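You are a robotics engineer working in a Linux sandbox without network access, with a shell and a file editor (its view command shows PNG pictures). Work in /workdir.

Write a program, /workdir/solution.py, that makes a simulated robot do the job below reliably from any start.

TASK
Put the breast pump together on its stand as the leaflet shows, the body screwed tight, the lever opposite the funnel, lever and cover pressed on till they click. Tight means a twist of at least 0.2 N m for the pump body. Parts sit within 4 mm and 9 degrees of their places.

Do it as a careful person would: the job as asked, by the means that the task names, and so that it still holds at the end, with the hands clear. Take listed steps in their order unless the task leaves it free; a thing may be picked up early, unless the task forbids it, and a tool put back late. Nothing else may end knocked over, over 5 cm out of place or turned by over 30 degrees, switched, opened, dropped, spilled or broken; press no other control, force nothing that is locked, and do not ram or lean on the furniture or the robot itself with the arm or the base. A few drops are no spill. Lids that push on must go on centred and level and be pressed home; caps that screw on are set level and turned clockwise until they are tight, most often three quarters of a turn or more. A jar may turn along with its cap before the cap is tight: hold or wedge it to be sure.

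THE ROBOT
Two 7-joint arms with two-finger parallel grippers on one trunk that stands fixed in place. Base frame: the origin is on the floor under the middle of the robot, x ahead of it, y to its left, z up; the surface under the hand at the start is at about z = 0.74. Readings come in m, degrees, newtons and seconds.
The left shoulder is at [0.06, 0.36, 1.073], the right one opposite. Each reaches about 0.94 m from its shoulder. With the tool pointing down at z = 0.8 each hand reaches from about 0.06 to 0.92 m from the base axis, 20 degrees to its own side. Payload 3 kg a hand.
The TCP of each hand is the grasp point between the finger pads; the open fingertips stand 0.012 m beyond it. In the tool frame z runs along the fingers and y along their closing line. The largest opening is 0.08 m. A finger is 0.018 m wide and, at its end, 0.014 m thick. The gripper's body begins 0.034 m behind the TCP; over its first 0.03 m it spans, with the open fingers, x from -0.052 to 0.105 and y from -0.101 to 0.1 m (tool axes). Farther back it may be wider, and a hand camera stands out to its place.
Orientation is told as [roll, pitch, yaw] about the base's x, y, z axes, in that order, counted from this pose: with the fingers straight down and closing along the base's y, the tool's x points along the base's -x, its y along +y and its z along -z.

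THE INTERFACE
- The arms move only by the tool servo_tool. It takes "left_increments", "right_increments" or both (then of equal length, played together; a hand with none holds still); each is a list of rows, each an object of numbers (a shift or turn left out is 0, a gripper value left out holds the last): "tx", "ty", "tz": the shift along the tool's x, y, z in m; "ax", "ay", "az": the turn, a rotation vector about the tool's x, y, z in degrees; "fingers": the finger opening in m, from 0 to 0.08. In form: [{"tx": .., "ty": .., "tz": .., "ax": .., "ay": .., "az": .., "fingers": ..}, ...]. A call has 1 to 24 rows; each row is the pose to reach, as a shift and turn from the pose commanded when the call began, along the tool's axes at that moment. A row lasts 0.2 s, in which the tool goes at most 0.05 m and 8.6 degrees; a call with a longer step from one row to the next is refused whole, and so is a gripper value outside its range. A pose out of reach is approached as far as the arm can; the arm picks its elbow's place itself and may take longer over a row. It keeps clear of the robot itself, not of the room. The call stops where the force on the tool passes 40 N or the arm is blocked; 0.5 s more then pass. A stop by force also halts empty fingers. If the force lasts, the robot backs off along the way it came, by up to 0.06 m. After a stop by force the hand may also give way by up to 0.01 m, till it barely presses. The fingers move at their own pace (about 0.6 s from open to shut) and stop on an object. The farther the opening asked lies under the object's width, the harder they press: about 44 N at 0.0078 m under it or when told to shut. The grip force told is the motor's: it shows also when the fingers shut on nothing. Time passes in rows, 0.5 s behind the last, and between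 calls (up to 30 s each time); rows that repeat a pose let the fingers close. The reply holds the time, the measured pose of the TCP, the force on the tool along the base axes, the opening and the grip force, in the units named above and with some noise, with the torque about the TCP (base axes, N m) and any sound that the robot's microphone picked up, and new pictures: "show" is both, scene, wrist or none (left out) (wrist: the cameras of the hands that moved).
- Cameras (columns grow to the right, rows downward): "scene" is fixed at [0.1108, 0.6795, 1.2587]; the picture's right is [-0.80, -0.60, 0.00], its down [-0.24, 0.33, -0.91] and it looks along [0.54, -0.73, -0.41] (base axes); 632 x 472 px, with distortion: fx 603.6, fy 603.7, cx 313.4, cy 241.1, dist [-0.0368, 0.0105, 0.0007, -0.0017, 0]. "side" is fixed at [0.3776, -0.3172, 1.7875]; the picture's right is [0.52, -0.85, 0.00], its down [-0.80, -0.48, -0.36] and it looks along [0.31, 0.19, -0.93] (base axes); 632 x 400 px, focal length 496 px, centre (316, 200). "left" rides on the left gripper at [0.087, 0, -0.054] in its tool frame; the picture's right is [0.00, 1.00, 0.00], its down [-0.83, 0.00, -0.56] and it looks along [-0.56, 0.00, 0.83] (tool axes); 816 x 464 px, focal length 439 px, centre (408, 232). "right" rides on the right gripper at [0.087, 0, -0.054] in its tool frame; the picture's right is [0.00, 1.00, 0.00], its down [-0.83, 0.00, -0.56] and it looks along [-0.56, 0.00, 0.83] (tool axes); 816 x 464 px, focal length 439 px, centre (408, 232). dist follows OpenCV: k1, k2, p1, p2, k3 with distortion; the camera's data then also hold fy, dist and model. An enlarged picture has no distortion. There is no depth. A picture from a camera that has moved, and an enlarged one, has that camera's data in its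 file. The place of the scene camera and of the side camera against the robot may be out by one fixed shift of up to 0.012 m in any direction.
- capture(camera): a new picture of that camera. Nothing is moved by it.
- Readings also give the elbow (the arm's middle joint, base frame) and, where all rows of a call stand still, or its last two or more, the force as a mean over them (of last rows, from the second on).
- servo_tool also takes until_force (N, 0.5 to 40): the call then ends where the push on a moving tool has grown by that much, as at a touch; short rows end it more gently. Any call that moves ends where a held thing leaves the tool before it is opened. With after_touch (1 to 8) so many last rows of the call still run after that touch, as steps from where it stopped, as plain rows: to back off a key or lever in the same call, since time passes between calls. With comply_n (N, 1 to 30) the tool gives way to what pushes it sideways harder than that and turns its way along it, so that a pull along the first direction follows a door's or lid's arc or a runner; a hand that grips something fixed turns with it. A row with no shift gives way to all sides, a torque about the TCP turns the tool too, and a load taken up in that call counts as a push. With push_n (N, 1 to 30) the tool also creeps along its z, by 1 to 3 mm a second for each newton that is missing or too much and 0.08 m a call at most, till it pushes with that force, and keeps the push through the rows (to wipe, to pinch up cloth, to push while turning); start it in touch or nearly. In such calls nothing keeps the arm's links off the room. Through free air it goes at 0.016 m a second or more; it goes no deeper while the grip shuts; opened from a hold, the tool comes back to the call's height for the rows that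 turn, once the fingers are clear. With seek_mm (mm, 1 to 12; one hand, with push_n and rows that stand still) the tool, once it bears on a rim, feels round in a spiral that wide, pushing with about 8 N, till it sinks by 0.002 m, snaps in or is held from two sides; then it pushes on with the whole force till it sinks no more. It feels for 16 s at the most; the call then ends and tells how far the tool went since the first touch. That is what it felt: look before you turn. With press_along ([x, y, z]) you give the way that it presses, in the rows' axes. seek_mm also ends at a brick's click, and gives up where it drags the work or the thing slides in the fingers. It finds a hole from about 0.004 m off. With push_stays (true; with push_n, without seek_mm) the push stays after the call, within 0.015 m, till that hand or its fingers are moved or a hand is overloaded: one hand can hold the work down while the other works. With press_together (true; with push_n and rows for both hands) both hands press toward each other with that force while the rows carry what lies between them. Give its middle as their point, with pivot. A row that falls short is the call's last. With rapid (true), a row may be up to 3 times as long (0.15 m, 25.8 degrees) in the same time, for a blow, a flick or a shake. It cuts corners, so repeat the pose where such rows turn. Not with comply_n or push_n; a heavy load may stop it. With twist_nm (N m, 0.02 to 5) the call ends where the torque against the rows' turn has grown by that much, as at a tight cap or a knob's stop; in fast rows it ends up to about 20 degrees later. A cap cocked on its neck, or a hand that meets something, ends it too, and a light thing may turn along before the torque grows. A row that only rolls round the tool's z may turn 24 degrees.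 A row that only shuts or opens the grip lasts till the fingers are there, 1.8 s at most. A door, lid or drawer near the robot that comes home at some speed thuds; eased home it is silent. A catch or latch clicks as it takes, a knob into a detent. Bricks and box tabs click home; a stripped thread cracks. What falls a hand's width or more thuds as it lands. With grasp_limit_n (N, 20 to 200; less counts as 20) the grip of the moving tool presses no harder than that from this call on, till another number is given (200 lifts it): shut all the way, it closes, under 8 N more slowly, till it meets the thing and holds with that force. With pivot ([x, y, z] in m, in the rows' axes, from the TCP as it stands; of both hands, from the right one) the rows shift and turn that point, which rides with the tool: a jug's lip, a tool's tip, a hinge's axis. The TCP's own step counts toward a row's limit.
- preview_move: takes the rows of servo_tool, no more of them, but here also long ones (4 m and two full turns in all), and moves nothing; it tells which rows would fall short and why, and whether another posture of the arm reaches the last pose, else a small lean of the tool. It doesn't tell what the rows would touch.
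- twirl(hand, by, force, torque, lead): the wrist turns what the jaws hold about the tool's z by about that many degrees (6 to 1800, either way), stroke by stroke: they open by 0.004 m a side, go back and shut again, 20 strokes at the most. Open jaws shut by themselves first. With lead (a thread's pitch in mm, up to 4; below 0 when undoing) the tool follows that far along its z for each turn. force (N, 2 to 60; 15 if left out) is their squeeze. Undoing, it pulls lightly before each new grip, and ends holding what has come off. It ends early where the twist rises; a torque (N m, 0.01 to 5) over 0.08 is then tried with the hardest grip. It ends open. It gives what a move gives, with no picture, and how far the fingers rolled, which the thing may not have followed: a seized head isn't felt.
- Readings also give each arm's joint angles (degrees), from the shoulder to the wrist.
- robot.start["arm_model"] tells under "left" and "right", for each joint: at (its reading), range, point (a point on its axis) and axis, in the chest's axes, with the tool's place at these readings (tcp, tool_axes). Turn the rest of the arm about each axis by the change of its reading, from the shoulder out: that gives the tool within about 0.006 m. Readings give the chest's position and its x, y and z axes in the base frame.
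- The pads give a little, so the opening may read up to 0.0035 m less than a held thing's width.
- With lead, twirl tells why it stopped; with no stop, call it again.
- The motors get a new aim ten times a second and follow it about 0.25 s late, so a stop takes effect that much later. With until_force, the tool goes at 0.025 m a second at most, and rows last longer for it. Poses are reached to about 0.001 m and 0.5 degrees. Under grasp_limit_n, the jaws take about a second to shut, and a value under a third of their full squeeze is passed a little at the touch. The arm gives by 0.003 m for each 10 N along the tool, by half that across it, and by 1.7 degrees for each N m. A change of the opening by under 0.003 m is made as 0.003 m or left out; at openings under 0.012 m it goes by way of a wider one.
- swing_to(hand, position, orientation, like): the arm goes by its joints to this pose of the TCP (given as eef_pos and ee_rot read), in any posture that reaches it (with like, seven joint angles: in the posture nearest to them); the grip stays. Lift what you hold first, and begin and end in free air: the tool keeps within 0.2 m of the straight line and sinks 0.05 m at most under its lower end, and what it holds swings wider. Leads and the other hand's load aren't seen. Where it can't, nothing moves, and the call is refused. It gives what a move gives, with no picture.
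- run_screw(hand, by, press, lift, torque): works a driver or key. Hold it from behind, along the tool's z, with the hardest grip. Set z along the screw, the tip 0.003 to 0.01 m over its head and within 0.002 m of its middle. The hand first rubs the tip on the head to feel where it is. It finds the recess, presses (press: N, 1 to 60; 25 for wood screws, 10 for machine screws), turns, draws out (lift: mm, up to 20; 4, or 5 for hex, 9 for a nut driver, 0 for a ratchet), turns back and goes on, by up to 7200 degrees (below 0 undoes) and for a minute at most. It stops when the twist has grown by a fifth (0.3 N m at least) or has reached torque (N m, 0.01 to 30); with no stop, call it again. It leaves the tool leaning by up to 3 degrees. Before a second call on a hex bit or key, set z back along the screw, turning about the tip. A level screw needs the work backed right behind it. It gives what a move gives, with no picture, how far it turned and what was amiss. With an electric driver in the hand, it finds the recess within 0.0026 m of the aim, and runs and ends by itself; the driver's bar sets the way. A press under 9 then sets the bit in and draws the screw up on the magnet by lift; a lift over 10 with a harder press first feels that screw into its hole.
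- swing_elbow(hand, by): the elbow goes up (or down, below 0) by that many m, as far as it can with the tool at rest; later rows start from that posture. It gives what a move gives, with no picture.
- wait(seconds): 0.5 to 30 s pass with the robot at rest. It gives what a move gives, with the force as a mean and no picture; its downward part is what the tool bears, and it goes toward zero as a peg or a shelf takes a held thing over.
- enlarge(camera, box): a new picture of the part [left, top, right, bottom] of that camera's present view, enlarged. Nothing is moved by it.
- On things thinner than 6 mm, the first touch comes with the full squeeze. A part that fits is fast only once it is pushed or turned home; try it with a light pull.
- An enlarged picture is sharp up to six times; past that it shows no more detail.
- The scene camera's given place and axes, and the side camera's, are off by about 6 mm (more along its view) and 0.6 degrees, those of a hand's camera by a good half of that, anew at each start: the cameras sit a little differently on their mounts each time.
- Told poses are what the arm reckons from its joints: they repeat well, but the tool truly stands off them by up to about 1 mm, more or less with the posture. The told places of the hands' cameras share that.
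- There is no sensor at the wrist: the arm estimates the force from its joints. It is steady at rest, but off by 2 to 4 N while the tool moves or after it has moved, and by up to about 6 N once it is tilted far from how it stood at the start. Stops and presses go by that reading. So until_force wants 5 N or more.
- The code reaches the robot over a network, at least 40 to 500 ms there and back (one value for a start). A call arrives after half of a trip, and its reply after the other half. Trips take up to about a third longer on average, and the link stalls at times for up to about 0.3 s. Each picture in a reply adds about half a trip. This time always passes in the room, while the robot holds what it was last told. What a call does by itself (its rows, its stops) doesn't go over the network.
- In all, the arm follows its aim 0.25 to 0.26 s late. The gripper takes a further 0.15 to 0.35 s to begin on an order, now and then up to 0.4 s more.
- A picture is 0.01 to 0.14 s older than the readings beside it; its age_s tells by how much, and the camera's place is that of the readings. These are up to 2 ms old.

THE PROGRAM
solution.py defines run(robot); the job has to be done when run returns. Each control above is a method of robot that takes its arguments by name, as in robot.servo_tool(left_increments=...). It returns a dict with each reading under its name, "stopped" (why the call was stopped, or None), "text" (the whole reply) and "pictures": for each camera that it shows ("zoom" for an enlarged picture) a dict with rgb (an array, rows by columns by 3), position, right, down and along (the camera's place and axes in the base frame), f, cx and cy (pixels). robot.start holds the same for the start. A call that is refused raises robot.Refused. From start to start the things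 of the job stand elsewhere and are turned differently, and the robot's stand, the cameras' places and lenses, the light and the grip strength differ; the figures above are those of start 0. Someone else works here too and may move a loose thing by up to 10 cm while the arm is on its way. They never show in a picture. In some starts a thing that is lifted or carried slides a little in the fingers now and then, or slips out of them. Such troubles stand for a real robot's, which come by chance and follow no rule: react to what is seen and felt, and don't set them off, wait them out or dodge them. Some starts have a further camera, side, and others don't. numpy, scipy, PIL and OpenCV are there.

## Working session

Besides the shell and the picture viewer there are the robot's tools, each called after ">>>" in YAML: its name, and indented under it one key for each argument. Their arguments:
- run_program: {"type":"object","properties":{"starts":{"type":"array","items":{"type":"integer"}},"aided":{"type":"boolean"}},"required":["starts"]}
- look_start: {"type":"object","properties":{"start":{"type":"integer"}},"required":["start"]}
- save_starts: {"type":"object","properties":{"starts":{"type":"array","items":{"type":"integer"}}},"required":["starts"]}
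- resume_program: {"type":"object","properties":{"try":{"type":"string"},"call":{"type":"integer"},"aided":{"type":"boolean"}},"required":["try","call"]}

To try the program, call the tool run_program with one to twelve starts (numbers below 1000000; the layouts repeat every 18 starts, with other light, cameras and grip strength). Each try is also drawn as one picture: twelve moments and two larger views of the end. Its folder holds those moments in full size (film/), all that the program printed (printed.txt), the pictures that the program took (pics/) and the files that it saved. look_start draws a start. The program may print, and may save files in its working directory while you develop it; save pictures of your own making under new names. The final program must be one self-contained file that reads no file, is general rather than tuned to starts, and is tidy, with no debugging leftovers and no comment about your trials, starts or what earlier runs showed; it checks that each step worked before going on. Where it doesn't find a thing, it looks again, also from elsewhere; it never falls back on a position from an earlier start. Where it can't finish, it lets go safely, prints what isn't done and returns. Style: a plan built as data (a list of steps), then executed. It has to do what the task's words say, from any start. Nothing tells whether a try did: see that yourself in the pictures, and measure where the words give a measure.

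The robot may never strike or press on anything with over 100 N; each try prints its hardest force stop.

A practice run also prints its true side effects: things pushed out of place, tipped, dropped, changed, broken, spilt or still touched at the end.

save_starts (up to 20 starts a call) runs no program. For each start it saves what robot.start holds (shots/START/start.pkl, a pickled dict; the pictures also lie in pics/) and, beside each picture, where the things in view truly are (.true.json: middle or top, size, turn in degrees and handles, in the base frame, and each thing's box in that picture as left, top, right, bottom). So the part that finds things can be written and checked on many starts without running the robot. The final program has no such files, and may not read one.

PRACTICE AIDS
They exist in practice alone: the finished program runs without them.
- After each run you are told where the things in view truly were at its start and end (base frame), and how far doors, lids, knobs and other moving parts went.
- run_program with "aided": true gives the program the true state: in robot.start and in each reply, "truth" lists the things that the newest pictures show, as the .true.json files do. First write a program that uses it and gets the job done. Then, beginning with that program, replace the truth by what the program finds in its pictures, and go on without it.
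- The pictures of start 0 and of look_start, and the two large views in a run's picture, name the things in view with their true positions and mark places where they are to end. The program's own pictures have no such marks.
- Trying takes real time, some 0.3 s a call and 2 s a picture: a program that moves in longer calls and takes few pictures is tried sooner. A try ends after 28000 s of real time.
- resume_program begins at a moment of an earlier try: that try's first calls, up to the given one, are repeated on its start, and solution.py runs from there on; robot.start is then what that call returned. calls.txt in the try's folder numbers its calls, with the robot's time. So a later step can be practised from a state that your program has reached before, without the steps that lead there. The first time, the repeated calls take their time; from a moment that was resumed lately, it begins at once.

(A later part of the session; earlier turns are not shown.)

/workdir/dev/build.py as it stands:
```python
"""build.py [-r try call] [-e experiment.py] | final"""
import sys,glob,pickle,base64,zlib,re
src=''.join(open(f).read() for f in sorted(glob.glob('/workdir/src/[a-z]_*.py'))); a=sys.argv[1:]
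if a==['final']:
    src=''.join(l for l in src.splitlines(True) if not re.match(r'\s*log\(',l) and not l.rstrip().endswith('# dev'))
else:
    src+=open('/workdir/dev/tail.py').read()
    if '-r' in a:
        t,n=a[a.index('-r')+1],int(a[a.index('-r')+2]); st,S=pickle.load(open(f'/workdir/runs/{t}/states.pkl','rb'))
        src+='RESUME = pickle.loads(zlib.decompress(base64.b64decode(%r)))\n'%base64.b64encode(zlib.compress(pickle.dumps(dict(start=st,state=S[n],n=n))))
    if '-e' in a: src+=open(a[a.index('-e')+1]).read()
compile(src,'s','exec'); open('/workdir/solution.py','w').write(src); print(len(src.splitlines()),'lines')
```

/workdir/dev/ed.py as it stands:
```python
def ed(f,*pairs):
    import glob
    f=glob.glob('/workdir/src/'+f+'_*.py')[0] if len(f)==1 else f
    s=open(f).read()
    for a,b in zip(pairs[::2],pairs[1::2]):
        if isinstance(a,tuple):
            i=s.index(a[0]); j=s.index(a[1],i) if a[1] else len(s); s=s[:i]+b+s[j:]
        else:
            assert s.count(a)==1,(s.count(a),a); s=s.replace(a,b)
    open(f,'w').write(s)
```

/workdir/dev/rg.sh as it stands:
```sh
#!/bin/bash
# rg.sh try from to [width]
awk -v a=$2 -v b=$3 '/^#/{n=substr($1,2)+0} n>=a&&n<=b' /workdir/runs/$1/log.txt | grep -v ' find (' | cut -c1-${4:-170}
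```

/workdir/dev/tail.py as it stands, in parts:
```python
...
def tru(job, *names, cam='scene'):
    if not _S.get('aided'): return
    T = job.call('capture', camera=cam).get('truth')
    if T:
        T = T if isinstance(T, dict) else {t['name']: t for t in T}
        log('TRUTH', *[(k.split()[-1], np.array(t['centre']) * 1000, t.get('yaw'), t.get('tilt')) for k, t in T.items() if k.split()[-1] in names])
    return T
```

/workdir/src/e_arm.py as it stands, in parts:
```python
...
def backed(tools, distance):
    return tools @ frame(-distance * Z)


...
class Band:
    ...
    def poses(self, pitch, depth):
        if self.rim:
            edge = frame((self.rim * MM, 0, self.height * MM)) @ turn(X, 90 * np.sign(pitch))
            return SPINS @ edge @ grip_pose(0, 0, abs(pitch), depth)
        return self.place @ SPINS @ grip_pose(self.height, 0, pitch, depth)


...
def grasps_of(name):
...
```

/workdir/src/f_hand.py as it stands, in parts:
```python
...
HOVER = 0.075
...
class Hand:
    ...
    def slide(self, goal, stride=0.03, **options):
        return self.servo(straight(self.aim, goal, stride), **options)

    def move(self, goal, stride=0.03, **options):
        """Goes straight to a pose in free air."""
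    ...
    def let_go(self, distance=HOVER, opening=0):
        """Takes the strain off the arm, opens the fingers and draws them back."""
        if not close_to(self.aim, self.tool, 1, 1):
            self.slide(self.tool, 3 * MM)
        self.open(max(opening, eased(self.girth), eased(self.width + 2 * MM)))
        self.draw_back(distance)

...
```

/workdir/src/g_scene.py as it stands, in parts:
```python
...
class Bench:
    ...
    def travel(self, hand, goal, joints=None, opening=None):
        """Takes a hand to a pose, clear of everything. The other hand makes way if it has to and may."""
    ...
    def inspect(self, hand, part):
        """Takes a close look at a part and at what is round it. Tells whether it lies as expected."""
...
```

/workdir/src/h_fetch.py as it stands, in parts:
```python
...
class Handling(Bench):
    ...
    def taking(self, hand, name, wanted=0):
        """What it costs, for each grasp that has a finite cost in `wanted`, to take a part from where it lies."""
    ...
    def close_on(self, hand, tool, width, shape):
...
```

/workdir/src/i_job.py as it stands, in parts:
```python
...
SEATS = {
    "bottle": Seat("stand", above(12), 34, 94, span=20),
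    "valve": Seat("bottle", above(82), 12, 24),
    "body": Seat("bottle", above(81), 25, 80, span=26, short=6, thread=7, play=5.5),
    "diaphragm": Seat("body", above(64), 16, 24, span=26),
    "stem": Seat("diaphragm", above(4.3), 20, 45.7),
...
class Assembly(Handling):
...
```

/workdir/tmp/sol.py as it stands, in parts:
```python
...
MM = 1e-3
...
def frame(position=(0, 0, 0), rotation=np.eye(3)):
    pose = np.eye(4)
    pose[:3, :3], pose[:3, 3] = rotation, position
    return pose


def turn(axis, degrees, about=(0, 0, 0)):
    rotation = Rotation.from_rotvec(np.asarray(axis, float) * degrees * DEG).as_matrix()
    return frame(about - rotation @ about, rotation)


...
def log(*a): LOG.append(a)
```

>>> resume_program:
  try: "031_start51"
  call: 433
  aided: true

```text
start 51: the program ran to its end; ended at 1215 s after 229 calls; force stops 0; side effects: none; picture: runs/039_start51/film.png
truly, at the start (base frame, m): pump stand middle [0.687, -0.054, 0.763], turned -152.0 degrees; collecting bottle middle [0.5, -0.26, 0.787], turned 24.0 degrees; pump valve middle [0.506, -0.08, 0.752], turned 74.0 degrees; pump diaphragm middle [0.462, -0.014, 0.752], turned 25.0 degrees; pump stem middle [0.692, -0.179, 0.763], turned -75.0 degrees; pump funnel middle [0.488, 0.1, 0.769], turned 149.0 degrees; funnel cushion middle [0.71, 0.205, 0.762], turned -59.0 degrees; pump body middle [0.737, 0.095, 0.76], turned 101.0 degrees; pump lever middle [0.827, -0.339, 0.761], turned 137.0 degrees; funnel cover middle [0.773, 0.335, 0.752], turned -59.0 degrees; funnel block middle [0.61, 0.225, 0.751], turned -90.0 degrees; lever post middle [0.69, -0.32, 0.787], turned -90.0 degrees
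truly, at the end (base frame, m): pump stand middle [0.648, -0.041, 0.763], turned -145.0 degrees; collecting bottle middle [0.648, -0.041, 0.799], turned 120.0 degrees; pump stem middle [0.647, -0.041, 0.924], turned -56.0 degrees; pump funnel middle [0.587, -0.045, 0.909], turned 84.0 degrees; funnel cushion middle [0.581, -0.045, 0.913], turned 28.0 degrees; pump body middle [0.63, -0.042, 0.873], turned 4.0 degrees; pump lever middle [0.669, -0.04, 0.878], turned 3.0 degrees; funnel cover middle [0.773, 0.335, 0.752], turned -59.0 degrees; lever post middle [0.69, -0.32, 0.787], turned -90.0 degrees; funnel block middle [0.61, 0.225, 0.751], turned -90.0 degrees
```

```bash
cd /workdir && dev/rg.sh 039_start51 0 9999 150
```

```text
#435 746s fetch cushion left 1.7 0.0488 [-0 0 49.5] [0 -0 -1] (1.58 inf)
#439 749s inspect 0.861 [709.9 205.2 762.1] v439.jpg
#442 758s grip 21 48.8 [0.17 0.2 -0.66] 24.3
#445 760s in hand 0.691 [-0.89 1.02 1] [0.12 0.36 0] v445.jpg
#448 768s brace right -264 6 3.47 [29.6]
#453 778s grip 49.3 53 [0.08 -0.16 0.13] 25.3
#455 779s in hand 0.662 [-0.27 0.38 0.38] [0.17 -0.02 0.01] v455.jpg
#455 779s measure (0.679) pump [-1.8 0.6 -0.1] [0.21 0.32 -0.27] 0.633 hold [0.45 0.07 -0.38] v455.jpg
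#455 779s line up [-0.2 -2.9 -9.6] [0.05 -0.04 -0]
#457 782s in hand 0.643 [1.11 -0.47 -0.62] [-0.22 -0.35 0] v457.jpg
#457 782s measure (0.694) pump [-0.03 -0.01 -0.19] [0.07 -0.05 -0.15] 0.631 hold [-1.16 0.45 0.66] v457.jpg
#457 782s line up [-1.1 0.35 -0.3] [0.34 0.17 -0]
#460 789s SETBACK the cushion INJECTED
#503 857s survey leaflet(946 23 873 0) block(609 225 751 0) post(690 -319 787 0) stand(648 -40 763 0) bottle(647 -40 799 0) valve(647 -39 846 0) body(
#539 942s survey leaflet(945 23 874 0) block(609 225 751 0) post(690 -319 787 0) stand(648 -40 763 0) bottle(647 -40 800 0) valve(646 -39 847 0) body(
#541 976s watch right 0.525 [0.66 -0.19 1.04] [0 -30.8 120]
#545 981s review cushion 0.781 (0.59 0.568 [-0.45 0.65 0.89]) [20.6 5.9 9.3] 0.000471 v545.jpg
#545 981s watch right 0.643 [0.58 -0.3 1.03] [0 -40.8 90]
#549 989s review cushion 0.772 (0.57 0.539 [-0.16 0.57 1.07]) [20.6 5.8 9.3] 0.000614 v549.jpg
#549 989s watch right 1.64 [0.46 -0.25 1.07] [0 -30.8 60]
#553 1000s review cushion 0.787 (0.59 0.566 [-0.34 0.7 0.8]) [20.6 5.8 9.3] 0.00058 v553.jpg
#554 1000s TRUTH (funnel [586 -45 909] 83 50) (cushion [559 -47 919] 162 59)
#554 1000s fetch cushion left 4.49 0.0488 [0.6 2.1 49.2] [-0.07 -0.25 -0.97] (1.62 inf)
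#560 1017s inspect 0.812 [558.9 -46.6 918.7] v560.jpg
#563 1024s grip 47.2 48.8 [0.04 0.19 0.26] 25.1
#566 1027s in hand 0.713 [1.25 1.1 0.13] [0.12 0.12 0] v566.jpg
#568 1031s brace right -259 12 3.55 [41.7]
#574 1044s grip 48.5 53 [0.09 -0.08 -0.12] 27.4
#576 1046s in hand 0.671 [-0.63 -0.72 0.19] [-0.11 -0 0] v576.jpg
#576 1046s measure (0.684) pump [-1.18 -0.57 -0.23] [-0.23 0.27 -0.71] 0.685 hold [-0.88 -0.42 0.05] v576.jpg
#576 1046s line up [-0.1 -1 -10.2] [0.19 -0.49 0]
#578 1048s in hand 0.67 [-0.25 0.17 -0.23] [0.07 0.11 0] v578.jpg
#578 1048s measure (0.688) pump [0.13 0.28 -0.27] [0.04 -0.06 -0.04] 0.651 hold [0.16 -0.28 0.19] v578.jpg
#578 1048s line up [-0.44 0.96 -0.25] [0.24 0.07 -0]
#581 1054s TEXT servo_tool heard: thud
#581 1054s SETBACK the cushion INJECTED
#624 1121s survey leaflet(946 23 873 0) block(609 225 751 0) post(690 -319 787 0) stand(647 -40 763 0) bottle(647 -41 799 0) valve(646 -40 846 0) body
#624 1121s fetch cushion left 4.38 0.0488 [-2.2 0 49.2] [0.26 0 -0.97] (1.63 inf)
#629 1154s inspect 0.781 [277.5 -41 755] v629.jpg
#632 1162s grip 46.7 48.8 [-0.14 -0.4 0.07] 24.4
#635 1165s in hand 0.671 [-2.1 -0.9 -0.3] [-0.92 0.66 0] v635.jpg
#638 1172s brace right -259 12 3.52 [41.9]
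#643 1184s grip 51.4 53 [-0.18 -0.4 0.25] 24.8
#645 1186s in hand 0.639 [0.42 0.06 0.48] [0.16 -0.2 0] v645.jpg
#645 1186s measure (0.674) pump [-0.73 -0.96 0.07] [-0.05 0.25 -0.24] 0.583 hold [-0.52 0.07 -0.36] v645.jpg
#645 1186s line up [0.2 0.9 -11.1] [0 0.64 0]
#647 1188s in hand 0.635 [0.41 -0 0.27] [0.04 -0.04 0] v647.jpg
#647 1188s measure (0.686) pump [-0.11 0.27 0.09] [-0.05 -0.07 -0.14] 0.509 hold [-0.47 0 -0.15] v647.jpg
#647 1188s line up [0.09 -1.27 -0.43] [0.18 -0.38 -0]
#649 1193s push 3.71 0 give 2.05 [-1.4 -0.2 4.1] 46.7
#650 1195s push 4.78 0.0961 give 2.71 [-1.8 -0.1 5.3] 46.7
#650 1195s pushed 0 [2.1 2.5 0.2]
#652 1196s in hand 0.721 [-1.7 0.1 -0.3] [0 0.6 0] v652.jpg
#652 1196s measure (0.571) pump [0.6 0.1 -2] [-0.2 -2.3 0.3] 1.84 hold [1.5 0.1 -0] v652.jpg
#652 1196s seen [1.2 1.9 2.9]
#658 1208s watch right 0.608 [0.64 -0.29 1.03] [0 -40.8 105]
#662 1212s review cushion 0.861 (0.685 0.734 [-0.34 0.5 0.78]) [0.2 0.7 1.6] 0.105 v662.jpg
#663 1212s TRUTH (funnel [587 -45 909] 84 50) (cushion [581 -45 913] 28 52)
#663 1212s END real 636 cpu 129
```

```bash
cd /workdir && cat > dev/x5.py <<'E'
def EXPERIMENT(robot):
    job = Assembly(robot); h = job.fitter; part = job.things['cushion']
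    g = grasps_of('cushion')
    joints, costs = job.taking(h, 'cushion', g.seating); k = np.argmin(costs + g.seating)
    job.travel(h, backed(part.pose @ g.poses[k], HOVER), joints[k], 0.063)
    base = backed(g.poses[k], -8.5 * MM)
    for pitch, depth in ((15, 8.5), (-15, 8.5), (0, 8.5), (7, 8.5), (0, 5), (15, 8.5)):
        job.inspect(h, part)
        job.close_on(h, part.pose @ backed(base @ turn(Y, pitch), depth * MM), 0.0488, part.shape)
        h.move(frame(0.02 * Z) @ h.aim); log(pitch, depth, 'lifted', h.width * 1000)
        h.slide(frame(-0.02 * Z) @ h.aim, 5 * MM); log('down', h.width * 1000)
        h.move(frame(0.02 * Z) @ h.aim); log('lifted', h.width * 1000)
        h.slide(frame(-0.02 * Z) @ h.aim, 5 * MM); log('down', h.width * 1000)
        h.let_go()
E
python3 dev/build.py -r 031_start51 434 -e dev/x5.py
```

```text
2237 lines
```

>>> resume_program:
  try: "031_start51"
  call: 433

```text
start 51: the program ran to its end; ended at 868 s after 77 calls; force stops 0; side effects: none; picture: runs/040_start51/film.png
truly, at the start (base frame, m): pump stand middle [0.687, -0.054, 0.763], turned -152.0 degrees; collecting bottle middle [0.5, -0.26, 0.787], turned 24.0 degrees; pump valve middle [0.506, -0.08, 0.752], turned 74.0 degrees; pump diaphragm middle [0.462, -0.014, 0.752], turned 25.0 degrees; pump stem middle [0.692, -0.179, 0.763], turned -75.0 degrees; pump funnel middle [0.488, 0.1, 0.769], turned 149.0 degrees; funnel cushion middle [0.71, 0.205, 0.762], turned -59.0 degrees; pump body middle [0.737, 0.095, 0.76], turned 101.0 degrees; pump lever middle [0.827, -0.339, 0.761], turned 137.0 degrees; funnel cover middle [0.773, 0.335, 0.752], turned -59.0 degrees; funnel block middle [0.61, 0.225, 0.751], turned -90.0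 degrees; lever post middle [0.69, -0.32, 0.787], turned -90.0 degrees
truly, at the end (base frame, m): pump stand middle [0.649, -0.041, 0.763], turned -145.0 degrees; collecting bottle middle [0.649, -0.04, 0.799], turned 122.0 degrees; pump stem middle [0.649, -0.04, 0.924], turned -55.0 degrees; pump funnel middle [0.587, -0.046, 0.909], turned 85.0 degrees; funnel cushion middle [0.708, 0.206, 0.762], turned -60.0 degrees; pump body middle [0.631, -0.042, 0.873], turned 5.0 degrees; pump lever middle [0.669, -0.038, 0.878], turned 5.0 degrees; funnel cover middle [0.773, 0.335, 0.752], turned -59.0 degrees; funnel block middle [0.61, 0.225, 0.751], turned -90.0 degrees; leaflet middle [0.947, 0.022, 0.873], turned -91.0 degrees; lever post middle [0.69, -0.32, 0.787], turned -90.0 degrees
```

```bash
cd /workdir && dev/rg.sh 040_start51 0 9999 150
```

```text
#439 749s inspect 0.86 [709.9 205.2 762.1] v439.jpg
#442 758s grip 21.3 48.8 [0.13 0.27 0.18] 24.8
#443 759s 15 8.5 lifted 21.3
#444 761s down 21.3
#445 762s lifted 21.3
#446 764s down 21.3
#451 768s inspect 0.861 [710 205 762.2] v451.jpg
#454 778s grip 21.3 48.8 [0.36 -0.18 -0.39] 25.4
#455 779s -15 8.5 lifted 21.3
#456 781s down 21.3
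#457 782s lifted 21.3
#458 784s down 21.3
#463 788s inspect 0.793 [709.9 205.2 762.2] v463.jpg
#466 797s grip 21 48.8 [-0.17 -0.01 -0.7] 25.3
#467 798s 0 8.5 lifted 21
#468 800s down 21
#469 801s lifted 21
#470 803s down 21
#475 808s inspect 0.86 [709.7 205.2 762.1] v475.jpg
#478 817s grip 21 48.8 [-0.5 0.6 -1.6] 24.9
#479 818s 7 8.5 lifted 21
#480 820s down 21
#481 821s lifted 21
#482 823s down 21
#488 828s inspect 0.859 [708.3 206.3 762.3] v488.jpg
#491 838s grip 21.3 48.8 [0.19 -0.19 -0.44] 24.7
#492 839s 0 5 lifted 21.3
#493 840s down 21
#494 842s lifted 21
#495 844s down 21
#501 849s inspect 0.861 [708.1 205.6 762.2] v501.jpg
#504 858s grip 21.3 48.8 [0.03 0.01 -0.17] 25.2
#505 859s 15 8.5 lifted 21.3
#506 861s down 21.3
#507 862s lifted 21.3
#508 864s down 21.3
#511 868s END real 118 cpu 2.44
```

```bash
cd /workdir && cat > dev/e_.py <<'E'
from ed import ed
ed('i','tru(self, name, SEATS[name].onto)','tru(self, name, SEATS[name].onto, "body", "bottle")',
'@ hand.aim, 4 * MM, until_force=15)','@ hand.aim, 2.5 * MM, until_force=15)')
E
cd dev && python3 e_.py; cd ..; cat dev/dry.py; (timeout 570 python3 dev/dry.py 'range(0,18,4)' > tmp/d1.txt 2>&1 & timeout 570 python3 dev/dry.py 'range(2,18,4)' > tmp/d2.txt 2>&1; wait); cat tmp/d1.txt tmp/d2.txt | cut -c1-250
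```

```text
from util import *
import traceback
def fmt(x):
    if isinstance(x,(float,np.floating)): return '%.3g'%x
    if isinstance(x,(list,tuple)): return '('+' '.join(map(fmt,x))+')'
    if isinstance(x,np.ndarray): return '['+' '.join('%g'%round(v,1 if abs(x).max()>1.5 else 2) for v in x.ravel())+']'
    return str(x)
sol._S={'last':{'left_grasp_force':0,'right_grasp_force':0}}; sol.tru=lambda *a,**k:None; sol.shot=lambda *a:''
class Dry(Assembly):
    def __init__(s,n):
        st=pickle.load(open(f'shots/{n}/start.pkl','rb')); super().__init__(types.SimpleNamespace(start=st,Refused=KeyError))
        s.things=world(n)
        P=pickle.load(open('tmp/layouts.pkl','rb'))[n]
        for k,p in P.items(): s.things[k].pose=p
        top=np.zeros(CELLS[::-1]); top[50:520,50:290]=1; s.table_top=ndimage.distance_transform_edt(top)*CELL
    def call(s,control,**a):
        for h in s.hands:
            if control=='swing_to' and a['hand']==h.name: h.joints=np.array(a['like']); h.tool=tool_pose(a['position'],a['orientation'])
            for r in a.get(h.name+'_increments',[]):
                h.tool=h.aim@twist(np.array([r['tx'],r['ty'],r['tz'],r['ax']*DEG,r['ay']*DEG,r['az']*DEG]))
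                h.joints=h.arm.solve(h.tool[None],h.joints)[0][0]
                if 'fingers' in r: h.width=r['fingers'] or h.girth
            if h.load: h.load.pose=h.tool@h.hold
        s.clicks=1
        return dict(stopped='torque' if 'twist_nm' in a else None)
    def inspect(s,*a): return True
    def close_views(s,*a): return []
    def check_load(s,*a): return 1
    def measure(s,*a): pass
    def glance(s,*a): pass
    def review(s,name,*a):
        p,h=s.things[name],s.home(name); p.pose=frame(h[:3,3],(turn_onto(p.pose[:3,2],h[:3,2])@p.pose)[:3,:3])
    def push(s,*a,**k): pass
    def survey(s): pass
def play(j,n):
    sol.LOG.clear(); t0=time.time(); p='stand'
    try:
        for a,p in [('set_out','stand')]+[('insert',p) for p in ('bottle','valve','body')]+[('screw','body'),('face','body')]+[('insert',p) for p in ('diaphragm','stem','lever','funnel','cushion','cover')]:
            for h in j.hands: h.busy=False
            getattr(j,a)(p)
        res='ok'
    except Setback as e: res='FAIL %s %s %s'%(p,e,[f.name for f in traceback.extract_tb(e.__traceback__)][1:])
    out=[]
    for l in sol.LOG:
        if l[0]=='fetch': out.append('%s:%s%.0f'%(l[1][:3],l[2][0],l[3]))
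        elif l[0] in('screw','face'): out.append('%s:%s%.0f@%d'%(l[0],l[2][0],l[1],l[3]))
        elif l[0]=='aside': out.append('ASIDE%.0f'%l[1])
        elif l[0]=='spot': out.append(fmt(l[1][:2]))
        elif l[0]=='meeting': out.append('m')
        elif l[0]=='watch' and not np.isfinite(l[2]): out.append('NOWATCH')
    print(n,res,*out,'%.0fs'%(time.time()-t0),flush=True)
if __name__=='__main__':
  for n in eval(sys.argv[1]): play(Dry(n),n)
0 ok [0.44 -0.04] sta:l1 bot:l0 val:r2 bod:r5 m screw:r4@90 face:l4@185 dia:r1 ste:r0 lev:r9 m fun:l1 cus:l2 cov:l1 47s
4 ok [0.61 0.12] sta:l0 bot:r1 val:l1 bod:l8 m screw:r6@90 face:l6@200 dia:r0 ste:l0 lev:r9 m fun:l2 cus:l3 cov:l1 44s
8 ok [0.48 0.05] bot:l1 val:r0 bod:l5 m screw:r5@120 face:l4@55 dia:r0 ste:r1 lev:r10 m fun:l1 cus:l1 cov:l2 41s
12 ok [0.62 0.09] sta:l0 bot:l0 val:l0 bod:r7 m screw:l5@240 face:l6@200 dia:l0 ste:r1 lev:r11 m fun:l2 cus:l2 cov:l1 41s
16 ok [0.39 0.03] sta:r1 bot:r0 val:r1 bod:l8 m screw:r5@15 face:l4@215 dia:r1 ste:r0 lev:r10 m fun:l1 cus:l2 cov:l2 55s
2 ok [0.49 0.1] bot:l0 val:l0 bod:l5 m screw:r5@135 face:l3@40 dia:l0 ste:r0 lev:l10 m fun:l1 cus:l1 cov:l1 45s
6 ok [0.5 -0.12] sta:l0 bot:l0 val:l1 bod:l0 screw:l4@225 face:l5@185 dia:l0 ste:l1 lev:r9 m fun:l1 cus:l2 cov:l1 35s
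10 ok [0.59 0.07] sta:l0 bot:l0 val:l0 bod:l6 m screw:l6@225 face:l4@40 dia:r0 ste:r0 lev:r13 m fun:l1 cus:l2 cov:l2 34s
14 ok [0.58 -0.15] sta:r1 bot:r0 val:l2 bod:r6 m screw:l3@240 face:l5@440 dia:r0 ste:l1 lev:r11 m fun:l1 cus:l2 cov:l1 42s
```

```bash
cd /workdir && python3 dev/build.py; grep -h "review lever" runs/0{28,29,31}_*/log.txt | sed 's/.*review lever//; s/v[0-9]*.jpg//' | tr '\n' ';'
```

```text
2222 lines
 0.758 0.657 [0.16 0.37 1.19] 0.00994 ; 0.737 0.622 [0.23 0.43 0.64] 0.00977 ; 0.252 0.682 [1.2 0.4 105.9] 0.351 ; 0.255 0.69 [0.9 0.4 106] 0.352 ; 0.261 0.689 [1 0.4 106.2] 0.352 ; 0.265 0.688 [0.9 0.4 106] 0.352 ; 0.252 0.683 [1.1 0.4 106.5] 0.353 ; 0.257 0.688 [1.1 0.4 105.7] 0.354 ; 0.755 0.647 [0.14 0.23 0.48] 0.0108 ; 0.755 0.666 [0.12 0.48 0.59] 0.00751 ; 0.727 0.704 [0.18 0.21 0.11] 0.00628 ; 0.724 0.568 [0.56 0.68 0.85] 0.00721 ; 0.721 0.534 [0.26 0.53 1.15] 0.0125 ; 0.8 0.636 [0.35 0.13 0.56] 0.0301 ; 0.76 0.692 [0.2 0.2 1.7] 0.0073 ; 0.714 0.665 [0.17 0.14 0.67] 0.0086 ; 0.768 0.64 [0.36 0.54 0.75] 0.0103 ; 0.755 0.654 [0.03 0.39 0.69] 0.00765 ; 0.743 0.649 [0.19 0.32 0.31] 0.0144 ; 0.747 0.667 [0.19 0.56 1.33] 0.00813 ; 0.774 0.692 [0.25 0.07 0.54] 0.0203 ; 0.74 0.658 [0.37 0.29 0.47] 0.0062 ; 0.778 0.673 [0.44 0.14 0.59] 0.00544 ; 0.756 0.687 [0.1 0.21 0.63] 0.0206 ; 0.732 0.587 [0.46 0.59 0.3] 0.0111 ; 0.73 0.633 [0.3 0.1 2.4] 0.0129 ; 0.807 0.724 [0.18 0.07 0.39] 0.0227 ; 0.772 (0.663) [0.34 0.38 0.31] 0.00786 ; 0.765 (0.562) [-0 0.5 23.7] 0.012 ; 0.768 (0.649) [0.1 0.4 30.2] 0.0101 ; 0.742 (0.651) [0.2 0.4 30.4] 0.00434 ; 0.723 (0.566) [0.29 0.32 0.32] 0.00874 ; 0.766 (0.62) [0.42 0.48 0.85] 0.0189 ; 0.775 (0.695) [0.02 0.27 0.67] 0.00812 ; 0.794 (0.684) [0.23 0.1 1.04] 0.021 ; 0.688 (0.553) [0.13 0.53 0.43] 0.0153 ; 0.66 (0.561) [0 0.5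 1.9] 0.00702 ; 0.802 (0.711) [0.21 0.17 0.5] 0.0376 ; 0.683 (0.629) [0.14 0.4 0.57] 0.0118 ;
```

>>> run_program:
  starts: [46,50,51,53,57,59,60,61,62,63,64,65]
  aided: true

```text
start 46: the program ran to its end; ended at 867 s after 598 calls; force stops 0; side effects: none; picture: runs/041_start46/film.png
truly, at the start (base frame, m): pump stand middle [0.601, 0.091, 0.763], turned -91.0 degrees; collecting bottle middle [0.5, -0.166, 0.787], turned -172.0 degrees; pump valve middle [0.516, -0.043, 0.752], turned 58.0 degrees; pump diaphragm middle [0.615, -0.066, 0.752], turned -117.0 degrees; pump stem middle [0.638, -0.225, 0.763], turned 29.0 degrees; pump funnel middle [0.751, 0.355, 0.769], turned 90.0 degrees; funnel cushion middle [0.762, 0.271, 0.762], turned -154.0 degrees; pump body middle [0.764, 0.087, 0.76], turned -154.0 degrees; pump lever middle [0.721, -0.213, 0.76], turned -167.0 degrees; funnel cover middle [0.417, 0.173, 0.752], turned 3.0 degrees; funnel block middle [0.61, 0.275, 0.751], turned -90.0 degrees; lever post middle [0.747, -0.283, 0.787], turned -61.0 degrees
truly, at the end (base frame, m): pump stand middle [0.59, 0.069, 0.763], turned -106.0 degrees; collecting bottle middle [0.59, 0.069, 0.799], turned 124.0 degrees; pump valve middle [0.59, 0.069, 0.846], turned -13.0 degrees; pump diaphragm middle [0.591, 0.069, 0.909], turned -115.0 degrees; pump stem middle [0.591, 0.069, 0.924], turned 87.0 degrees; pump funnel middle [0.637, 0.111, 0.909], turned 132.0 degrees; funnel cushion middle [0.642, 0.115, 0.912], turned -138.0 degrees; pump body middle [0.604, 0.082, 0.873], turned -138.0 degrees; pump lever middle [0.575, 0.056, 0.878], turned -139.0 degrees; funnel cover middle [0.658, 0.13, 0.931], turned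 24.0 degrees
Setback: the left hand didn't get hold of a part
The pump is put together.

start 50: the program ran to its end; ended at 950 s after 618 calls; force stops 0; side effects: none; picture: runs/041_start50/film.png
truly, at the start (base frame, m): pump stand middle [0.748, -0.083, 0.763], turned 104.0 degrees; collecting bottle middle [0.58, -0.013, 0.787], turned -83.0 degrees; pump valve middle [0.792, 0.046, 0.752], turned -7.0 degrees; pump diaphragm middle [0.453, 0.004, 0.752], turned 3.0 degrees; pump stem middle [0.452, -0.138, 0.763], turned -9.0 degrees; pump funnel middle [0.455, 0.379, 0.769], turned 1.0 degrees; funnel cushion middle [0.412, 0.131, 0.762], turned -56.0 degrees; pump body middle [0.617, 0.114, 0.76], turned 30.0 degrees; pump lever middle [0.881, -0.259, 0.761], turned 166.0 degrees; funnel cover middle [0.758, 0.294, 0.752], turned -48.0 degrees; lever post middle [0.69, -0.27, 0.787], turned -90.0 degrees; funnel block middle [0.61, 0.275, 0.751], turned -90.0 degrees; leaflet middle [0.95, 0.117, 0.873], turned -93.0 degrees
truly, at the end (base frame, m): pump stand middle [0.579, -0.149, 0.763], turned 127.0 degrees; collecting bottle middle [0.579, -0.149, 0.799], turned 120.0 degrees; pump valve middle [0.58, -0.149, 0.846], turned 164.0 degrees; pump diaphragm middle [0.579, -0.148, 0.909], turned -17.0 degrees; pump stem middle [0.579, -0.148, 0.924], turned -33.0 degrees; pump funnel middle [0.589, -0.087, 0.909], turned 81.0 degrees; funnel cushion middle [0.59, -0.081, 0.912], turned 4.0 degrees; pump body middle [0.582, -0.131, 0.873], turned -99.0 degrees; pump lever middle [0.576, -0.169, 0.878], turned -99.0 degrees; funnel cover middle [0.593, -0.059, 0.931], turned -26.0 degrees
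Setback: the left hand didn't get hold of a part
The pump is put together.

start 51: the program ran to its end; ended at 1385 s after 750 calls; force stops 0; side effects: none; picture: runs/041_start51/film.png
truly, at the start (base frame, m): pump stand middle [0.687, -0.054, 0.763], turned -152.0 degrees; collecting bottle middle [0.5, -0.26, 0.787], turned 24.0 degrees; pump valve middle [0.506, -0.08, 0.752], turned 74.0 degrees; pump diaphragm middle [0.462, -0.014, 0.752], turned 25.0 degrees; pump stem middle [0.692, -0.179, 0.763], turned -75.0 degrees; pump funnel middle [0.488, 0.1, 0.769], turned 149.0 degrees; funnel cushion middle [0.71, 0.205, 0.762], turned -59.0 degrees; pump body middle [0.737, 0.095, 0.76], turned 101.0 degrees; pump lever middle [0.827, -0.339, 0.761], turned 137.0 degrees; funnel cover middle [0.773, 0.335, 0.752], turned -59.0 degrees; funnel block middle [0.61, 0.225, 0.751], turned -90.0 degrees; lever post middle [0.69, -0.32, 0.787], turned -90.0 degrees
truly, at the end (base frame, m): pump stand middle [0.646, -0.041, 0.763], turned -145.0 degrees; collecting bottle middle [0.645, -0.042, 0.799], turned 124.0 degrees; pump valve middle [0.646, -0.042, 0.846], turned 179.0 degrees; pump diaphragm middle [0.645, -0.042, 0.909], turned -22.0 degrees; pump stem middle [0.645, -0.042, 0.924], turned -82.0 degrees; pump funnel middle [0.587, -0.066, 0.909], turned 112.0 degrees; funnel cushion middle [0.582, -0.068, 0.912], turned -158.0 degrees; pump body middle [0.629, -0.049, 0.873], turned 22.0 degrees; pump lever middle [0.665, -0.034, 0.878], turned 23.0 degrees; funnel cover middle [0.561, -0.076, 0.931], turned -171.0 degrees
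Setback: the bottle has slipped out of the fingers
Setback: the valve has slipped out of the fingers
Setback: the lever has slipped out of the fingers
Setback: the lever has slipped out of the fingers
The pump is put together.

start 53: the program ran to its end; ended at 1001 s after 632 calls; force stops 0; side effects: none; picture: runs/041_start53/film.png
truly, at the start (base frame, m): pump stand middle [0.629, 0.116, 0.763], turned 104.0 degrees; collecting bottle middle [0.64, -0.012, 0.787], turned 143.0 degrees; pump valve middle [0.506, 0.024, 0.752], turned 88.0 degrees; pump diaphragm middle [0.766, 0.0, 0.752], turned -116.0 degrees; pump stem middle [0.614, -0.104, 0.763], turned -114.0 degrees; pump funnel middle [0.513, 0.413, 0.769], turned -135.0 degrees; funnel cushion middle [0.626, 0.231, 0.762], turned 11.0 degrees; pump body middle [0.777, 0.271, 0.76], turned -41.0 degrees; pump lever middle [0.804, -0.127, 0.761], turned -95.0 degrees; funnel cover middle [0.783, 0.432, 0.752], turned -159.0 degrees; funnel block middle [0.61, 0.375, 0.751], turned -90.0 degrees; lever post middle [0.69, -0.17, 0.787], turned -90.0 degrees; leaflet middle [0.945, 0.225, 0.873], turned -89.0 degrees
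truly, at the end (base frame, m): pump stand middle [0.44, -0.13, 0.763], turned 52.0 degrees; collecting bottle middle [0.44, -0.131, 0.799], turned -143.0 degrees; pump valve middle [0.44, -0.131, 0.846], turned 160.0 degrees; pump diaphragm middle [0.439, -0.131, 0.909], turned -164.0 degrees; pump stem middle [0.439, -0.131, 0.924], turned -127.0 degrees; pump funnel middle [0.377, -0.138, 0.909], turned 96.0 degrees; funnel cushion middle [0.371, -0.139, 0.912], turned -84.0 degrees; pump body middle [0.422, -0.133, 0.873], turned 6.0 degrees; pump lever middle [0.461, -0.129, 0.878], turned 5.0 degrees; funnel cover middle [0.349, -0.141, 0.931], turned 87.0 degrees; funnel block middle [0.61, 0.375, 0.751], turned -90.0 degrees
Setback: a place is out of the left arm's reach
Setback: the cover has slipped out of the fingers
The pump is put together.

start 57: the program ran to its end; ended at 747 s after 538 calls; force stops 1, the hardest at 40 N; side effects: none; picture: runs/041_start57/film.png
truly, at the start (base frame, m): pump stand middle [0.714, 0.13, 0.763], turned 4.0 degrees; collecting bottle middle [0.75, -0.027, 0.787], turned 36.0 degrees; pump valve middle [0.548, 0.036, 0.752], turned 42.0 degrees; pump diaphragm middle [0.845, 0.08, 0.752], turned -118.0 degrees; pump stem middle [0.832, -0.061, 0.763], turned 165.0 degrees; pump funnel middle [0.581, 0.276, 0.769], turned 79.0 degrees; funnel cushion middle [0.555, 0.159, 0.762], turned -86.0 degrees; pump body middle [0.784, 0.286, 0.76], turned 146.0 degrees; pump lever middle [0.759, -0.154, 0.761], turned 80.0 degrees; funnel cover middle [0.815, 0.458, 0.752], turned -52.0 degrees; lever post middle [0.747, -0.243, 0.787], turned -85.0 degrees; funnel block middle [0.66, 0.325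, 0.751], turned -90.0 degrees
truly, at the end (base frame, m): pump stand middle [0.56, -0.13, 0.763], turned -26.0 degrees; collecting bottle middle [0.561, -0.129, 0.799], turned 134.0 degrees; pump valve middle [0.561, -0.129, 0.846], turned 142.0 degrees; pump diaphragm middle [0.561, -0.13, 0.909], turned 176.0 degrees; pump stem middle [0.561, -0.13, 0.924], turned -140.0 degrees; pump funnel middle [0.498, -0.134, 0.909], turned -40.0 degrees; funnel cushion middle [0.492, -0.134, 0.913], turned 126.0 degrees; pump body middle [0.542, -0.131, 0.873], turned 4.0 degrees; pump lever middle [0.581, -0.128, 0.878], turned 4.0 degrees; funnel cover middle [0.47, -0.135, 0.931], turned 174.0 degrees
The pump is put together.

start 59: the program ran to its end; ended at 765 s after 518 calls; force stops 0; side effects: none; picture: runs/041_start59/film.png
truly, at the start (base frame, m): pump stand middle [0.651, 0.118, 0.763], turned -178.0 degrees; collecting bottle middle [0.637, -0.085, 0.787], turned 168.0 degrees; pump valve middle [0.547, -0.072, 0.752], turned 38.0 degrees; pump diaphragm middle [0.768, 0.045, 0.752], turned 73.0 degrees; pump stem middle [0.516, -0.207, 0.763], turned 116.0 degrees; pump funnel middle [0.488, 0.334, 0.769], turned 124.0 degrees; funnel cushion middle [0.768, 0.123, 0.762], turned -79.0 degrees; pump body middle [0.522, 0.122, 0.76], turned 119.0 degrees; pump lever middle [0.809, -0.236, 0.761], turned -42.0 degrees; funnel cover middle [0.667, 0.482, 0.752], turned 62.0 degrees; lever post middle [0.69, -0.22, 0.787], turned -90.0 degrees; funnel block middle [0.61, 0.325, 0.751], turned -90.0 degrees
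truly, at the end (base frame, m): pump stand middle [0.39, -0.018, 0.763], turned 144.0 degrees; collecting bottle middle [0.391, -0.017, 0.799], turned 95.0 degrees; pump valve middle [0.391, -0.017, 0.846], turned -88.0 degrees; pump diaphragm middle [0.391, -0.017, 0.909], turned 106.0 degrees; pump stem middle [0.391, -0.018, 0.924], turned 124.0 degrees; pump funnel middle [0.333, -0.041, 0.909], turned 20.0 degrees; funnel cushion middle [0.328, -0.043, 0.912], turned 130.0 degrees; pump body middle [0.374, -0.024, 0.873], turned 23.0 degrees; pump lever middle [0.41, -0.009, 0.878], turned 22.0 degrees; funnel cover middle [0.307, -0.051, 0.931], turned -68.0 degrees; funnel block middle [0.61, 0.325, 0.751], turned -90.0 degrees
The pump is put together.

start 60: the program ran to its end; ended at 799 s after 533 calls; force stops 0; side effects: none; picture: runs/041_start60/film.png
truly, at the start (base frame, m): pump stand middle [0.729, 0.176, 0.763], turned 59.0 degrees; collecting bottle middle [0.546, 0.054, 0.787], turned -53.0 degrees; pump valve middle [0.552, 0.175, 0.752], turned 171.0 degrees; pump diaphragm middle [0.666, 0.055, 0.752], turned 10.0 degrees; pump stem middle [0.771, 0.004, 0.763], turned -156.0 degrees; pump funnel middle [0.653, 0.539, 0.769], turned 141.0 degrees; funnel cushion middle [0.547, 0.243, 0.762], turned -174.0 degrees; pump body middle [0.709, 0.32, 0.78], turned -76.0 degrees; pump lever middle [0.723, -0.178, 0.76], turned 54.0 degrees; funnel cover middle [0.711, 0.433, 0.752], turned -4.0 degrees; lever post middle [0.67, -0.232, 0.787], turned -63.0 degrees; funnel block middle [0.61, 0.375, 0.751], turned -90.0 degrees; leaflet middle [0.946, 0.141, 0.873], turned -91.0 degrees
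truly, at the end (base frame, m): pump stand middle [0.503, -0.119, 0.763], turned -1.0 degrees; collecting bottle middle [0.504, -0.119, 0.799], turned 36.0 degrees; pump valve middle [0.504, -0.119, 0.846], turned -103.0 degrees; pump diaphragm middle [0.504, -0.119, 0.909], turned -16.0 degrees; pump stem middle [0.504, -0.119, 0.924], turned 156.0 degrees; pump funnel middle [0.441, -0.124, 0.909], turned 11.0 degrees; funnel cushion middle [0.435, -0.124, 0.913], turned 96.0 degrees; pump body middle [0.485, -0.12, 0.873], turned 5.0 degrees; pump lever middle [0.524, -0.117, 0.878], turned 5.0 degrees; funnel cover middle [0.414, -0.126, 0.931], turned -121.0 degrees; funnel block middle [0.61, 0.375, 0.751], turned -90.0 degrees
The pump is put together.

start 61: the program ran to its end; ended at 958 s after 663 calls; force stops 0; side effects: none; picture: runs/041_start61/film.png
truly, at the start (base frame, m): pump stand middle [0.59, 0.153, 0.763], turned 79.0 degrees; collecting bottle middle [0.454, 0.072, 0.787], turned 113.0 degrees; pump valve middle [0.376, 0.002, 0.752], turned 85.0 degrees; pump diaphragm middle [0.81, 0.036, 0.752], turned 97.0 degrees; pump stem middle [0.549, 0.026, 0.763], turned 58.0 degrees; pump funnel middle [0.58, 0.532, 0.769], turned 71.0 degrees; funnel cushion middle [0.762, 0.284, 0.762], turned -63.0 degrees; pump body middle [0.775, 0.191, 0.76], turned -99.0 degrees; pump lever middle [0.805, -0.165, 0.761], turned 109.0 degrees; funnel cover middle [0.704, 0.427, 0.752], turned 28.0 degrees; lever post middle [0.69, -0.17, 0.787], turned -90.0 degrees; funnel block middle [0.61, 0.375, 0.751], turned -90.0 degrees
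truly, at the end (base frame, m): pump stand middle [0.499, -0.131, 0.763], turned 71.0 degrees; collecting bottle middle [0.498, -0.131, 0.799], turned -171.0 degrees; pump valve middle [0.498, -0.131, 0.846], turned -166.0 degrees; pump diaphragm middle [0.498, -0.131, 0.909], turned 38.0 degrees; pump stem middle [0.498, -0.132, 0.924], turned 37.0 degrees; pump funnel middle [0.436, -0.138, 0.909], turned -66.0 degrees; funnel cushion middle [0.43, -0.138, 0.913], turned 141.0 degrees; pump body middle [0.48, -0.133, 0.873], turned 7.0 degrees; pump lever middle [0.519, -0.129, 0.878], turned 7.0 degrees; funnel cover middle [0.409, -0.14, 0.931], turned -96.0 degrees; funnel block middle [0.61, 0.375, 0.751], turned -90.0 degrees
Setback: the lever has slipped out of the fingers
Setback: the cushion caught on its way in
Setback: the cover has slipped out of the fingers
The pump is put together.

start 62: the program ran to its end; ended at 861 s after 511 calls; force stops 0; side effects: none; picture: runs/041_start62/film.png
truly, at the start (base frame, m): pump stand middle [0.485, 0.046, 0.763], turned -122.0 degrees; collecting bottle middle [0.752, 0.029, 0.787], turned 60.0 degrees; pump valve middle [0.599, -0.154, 0.752], turned 116.0 degrees; pump diaphragm middle [0.659, -0.064, 0.752], turned 172.0 degrees; pump stem middle [0.798, -0.094, 0.763], turned 21.0 degrees; pump funnel middle [0.465, 0.242, 0.769], turned -68.0 degrees; funnel cushion middle [0.768, 0.406, 0.762], turned -160.0 degrees; pump body middle [0.741, 0.282, 0.76], turned 96.0 degrees; pump lever middle [0.754, -0.304, 0.761], turned 155.0 degrees; funnel cover middle [0.644, 0.135, 0.752], turned 179.0 degrees; lever post middle [0.69, -0.22, 0.787], turned -90.0 degrees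; funnel block middle [0.61, 0.325, 0.751], turned -90.0 degrees
truly, at the end (base frame, m): pump stand middle [0.485, 0.046, 0.763], turned -122.0 degrees; collecting bottle middle [0.484, 0.045, 0.799], turned 18.0 degrees; pump valve middle [0.484, 0.046, 0.846], turned 65.0 degrees; pump diaphragm middle [0.484, 0.045, 0.909], turned -158.0 degrees; pump stem middle [0.484, 0.044, 0.924], turned 55.0 degrees; pump funnel middle [0.525, 0.093, 0.909], turned -42.0 degrees; funnel cushion middle [0.528, 0.097, 0.912], turned -178.0 degrees; pump body middle [0.496, 0.059, 0.873], turned -130.0 degrees; pump lever middle [0.471, 0.029, 0.878], turned -130.0 degrees; funnel cover middle [0.542, 0.114, 0.931], turned -95.0 degrees; funnel block middle [0.61, 0.325, 0.751], turned -90.0 degrees
The pump is put together.

start 63: the program ran to its end; ended at 787 s after 538 calls; force stops 1, the hardest at 40 N; side effects: none; picture: runs/041_start63/film.png
truly, at the start (base frame, m): pump stand middle [0.732, -0.067, 0.763], turned 179.0 degrees; collecting bottle middle [0.884, -0.283, 0.787], turned -29.0 degrees; pump valve middle [0.668, 0.1, 0.752], turned 164.0 degrees; pump diaphragm middle [0.585, 0.185, 0.752], turned -40.0 degrees; pump stem middle [0.608, 0.024, 0.763], turned -20.0 degrees; pump funnel middle [0.791, 0.318, 0.769], turned 30.0 degrees; funnel cushion middle [0.478, 0.167, 0.762], turned 96.0 degrees; pump body middle [0.938, 0.34, 0.76], turned 163.0 degrees; pump lever middle [0.588, -0.198, 0.761], turned 110.0 degrees; funnel cover middle [0.745, 0.159, 0.752], turned 175.0 degrees; funnel block middle [0.66, 0.325, 0.751], turned -90.0 degrees; lever post middle [0.74, -0.22, 0.787], turned -90.0 degrees
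truly, at the end (base frame, m): pump stand middle [0.451, -0.019, 0.763], turned -144.0 degrees; collecting bottle middle [0.451, -0.02, 0.799], turned -54.0 degrees; pump valve middle [0.451, -0.02, 0.846], turned 21.0 degrees; pump diaphragm middle [0.452, -0.02, 0.909], turned -93.0 degrees; pump stem middle [0.452, -0.02, 0.924], turned -2.0 degrees; pump funnel middle [0.392, -0.038, 0.909], turned -61.0 degrees; funnel cushion middle [0.386, -0.04, 0.913], turned -5.0 degrees; pump body middle [0.434, -0.025, 0.873], turned 17.0 degrees; pump lever middle [0.471, -0.014, 0.878], turned 17.0 degrees; funnel cover middle [0.365, -0.046, 0.932], turned 103.0 degrees
The pump is put together.

start 64: the program ran to its end; ended at 946 s after 613 calls; force stops 0; side effects: none; picture: runs/041_start64/film.png
truly, at the start (base frame, m): pump stand middle [0.601, 0.091, 0.763], turned -91.0 degrees; collecting bottle middle [0.5, -0.166, 0.787], turned -172.0 degrees; pump valve middle [0.516, -0.043, 0.752], turned 58.0 degrees; pump diaphragm middle [0.615, -0.066, 0.752], turned -117.0 degrees; pump stem middle [0.638, -0.225, 0.763], turned 29.0 degrees; pump funnel middle [0.751, 0.355, 0.769], turned 90.0 degrees; funnel cushion middle [0.762, 0.271, 0.762], turned -154.0 degrees; pump body middle [0.764, 0.087, 0.76], turned -154.0 degrees; pump lever middle [0.721, -0.213, 0.76], turned -167.0 degrees; funnel cover middle [0.417, 0.173, 0.752], turned 3.0 degrees; funnel block middle [0.61, 0.275, 0.751], turned -90.0 degrees; lever post middle [0.747, -0.283, 0.787], turned -61.0 degrees; leaflet middle [0.949, 0.049, 0.873], turned -92.0 degrees
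truly, at the end (base frame, m): pump stand middle [0.516, 0.091, 0.763], turned -86.0 degrees; collecting bottle middle [0.516, 0.09, 0.799], turned 138.0 degrees; pump valve middle [0.516, 0.09, 0.846], turned 138.0 degrees; pump diaphragm middle [0.516, 0.09, 0.909], turned -105.0 degrees; pump stem middle [0.516, 0.09, 0.924], turned 90.0 degrees; pump funnel middle [0.573, 0.115, 0.909], turned 94.0 degrees; funnel cushion middle [0.579, 0.117, 0.912], turned -155.0 degrees; pump body middle [0.532, 0.097, 0.873], turned -156.0 degrees; pump lever middle [0.497, 0.082, 0.878], turned -157.0 degrees; funnel cover middle [0.599, 0.125, 0.931], turned -26.0 degrees
Setback: the left hand didn't get hold of a part
Setback: the valve has slipped out of the fingers
The pump is put together.

start 65: the program ran to its end; ended at 960 s after 570 calls; force stops 0; side effects: none; picture: runs/041_start65/film.png
truly, at the start (base frame, m): pump stand middle [0.738, 0.095, 0.763], turned 86.0 degrees; collecting bottle middle [0.733, -0.019, 0.787], turned 59.0 degrees; pump valve middle [0.571, 0.258, 0.752], turned -47.0 degrees; pump diaphragm middle [0.465, -0.04, 0.752], turned -20.0 degrees; pump stem middle [0.664, -0.253, 0.763], turned -74.0 degrees; pump funnel middle [0.751, 0.252, 0.769], turned -34.0 degrees; funnel cushion middle [0.565, -0.048, 0.762], turned 46.0 degrees; pump body middle [0.899, 0.395, 0.76], turned 115.0 degrees; pump lever middle [0.853, -0.254, 0.761], turned -42.0 degrees; funnel cover middle [0.707, 0.496, 0.752], turned 141.0 degrees; funnel block middle [0.66, 0.325, 0.751], turned -90.0 degrees; lever post middle [0.74, -0.22, 0.787], turned -90.0 degrees
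truly, at the end (base frame, m): pump stand middle [0.52, 0.112, 0.763], turned 55.0 degrees; collecting bottle middle [0.52, 0.112, 0.799], turned 6.0 degrees; pump valve middle [0.52, 0.112, 0.846], turned -123.0 degrees; pump diaphragm middle [0.52, 0.111, 0.909], turned 33.0 degrees; pump stem middle [0.52, 0.111, 0.924], turned -77.0 degrees; pump funnel middle [0.567, 0.152, 0.909], turned 1.0 degrees; funnel cushion middle [0.572, 0.156, 0.913], turned 110.0 degrees; pump body middle [0.534, 0.124, 0.873], turned -139.0 degrees; pump lever middle [0.504, 0.099, 0.878], turned -140.0 degrees; funnel cover middle [0.589, 0.17, 0.931], turned 129.0 degrees
Setback: the stand has slipped out of the fingers
The pump is put together.
```

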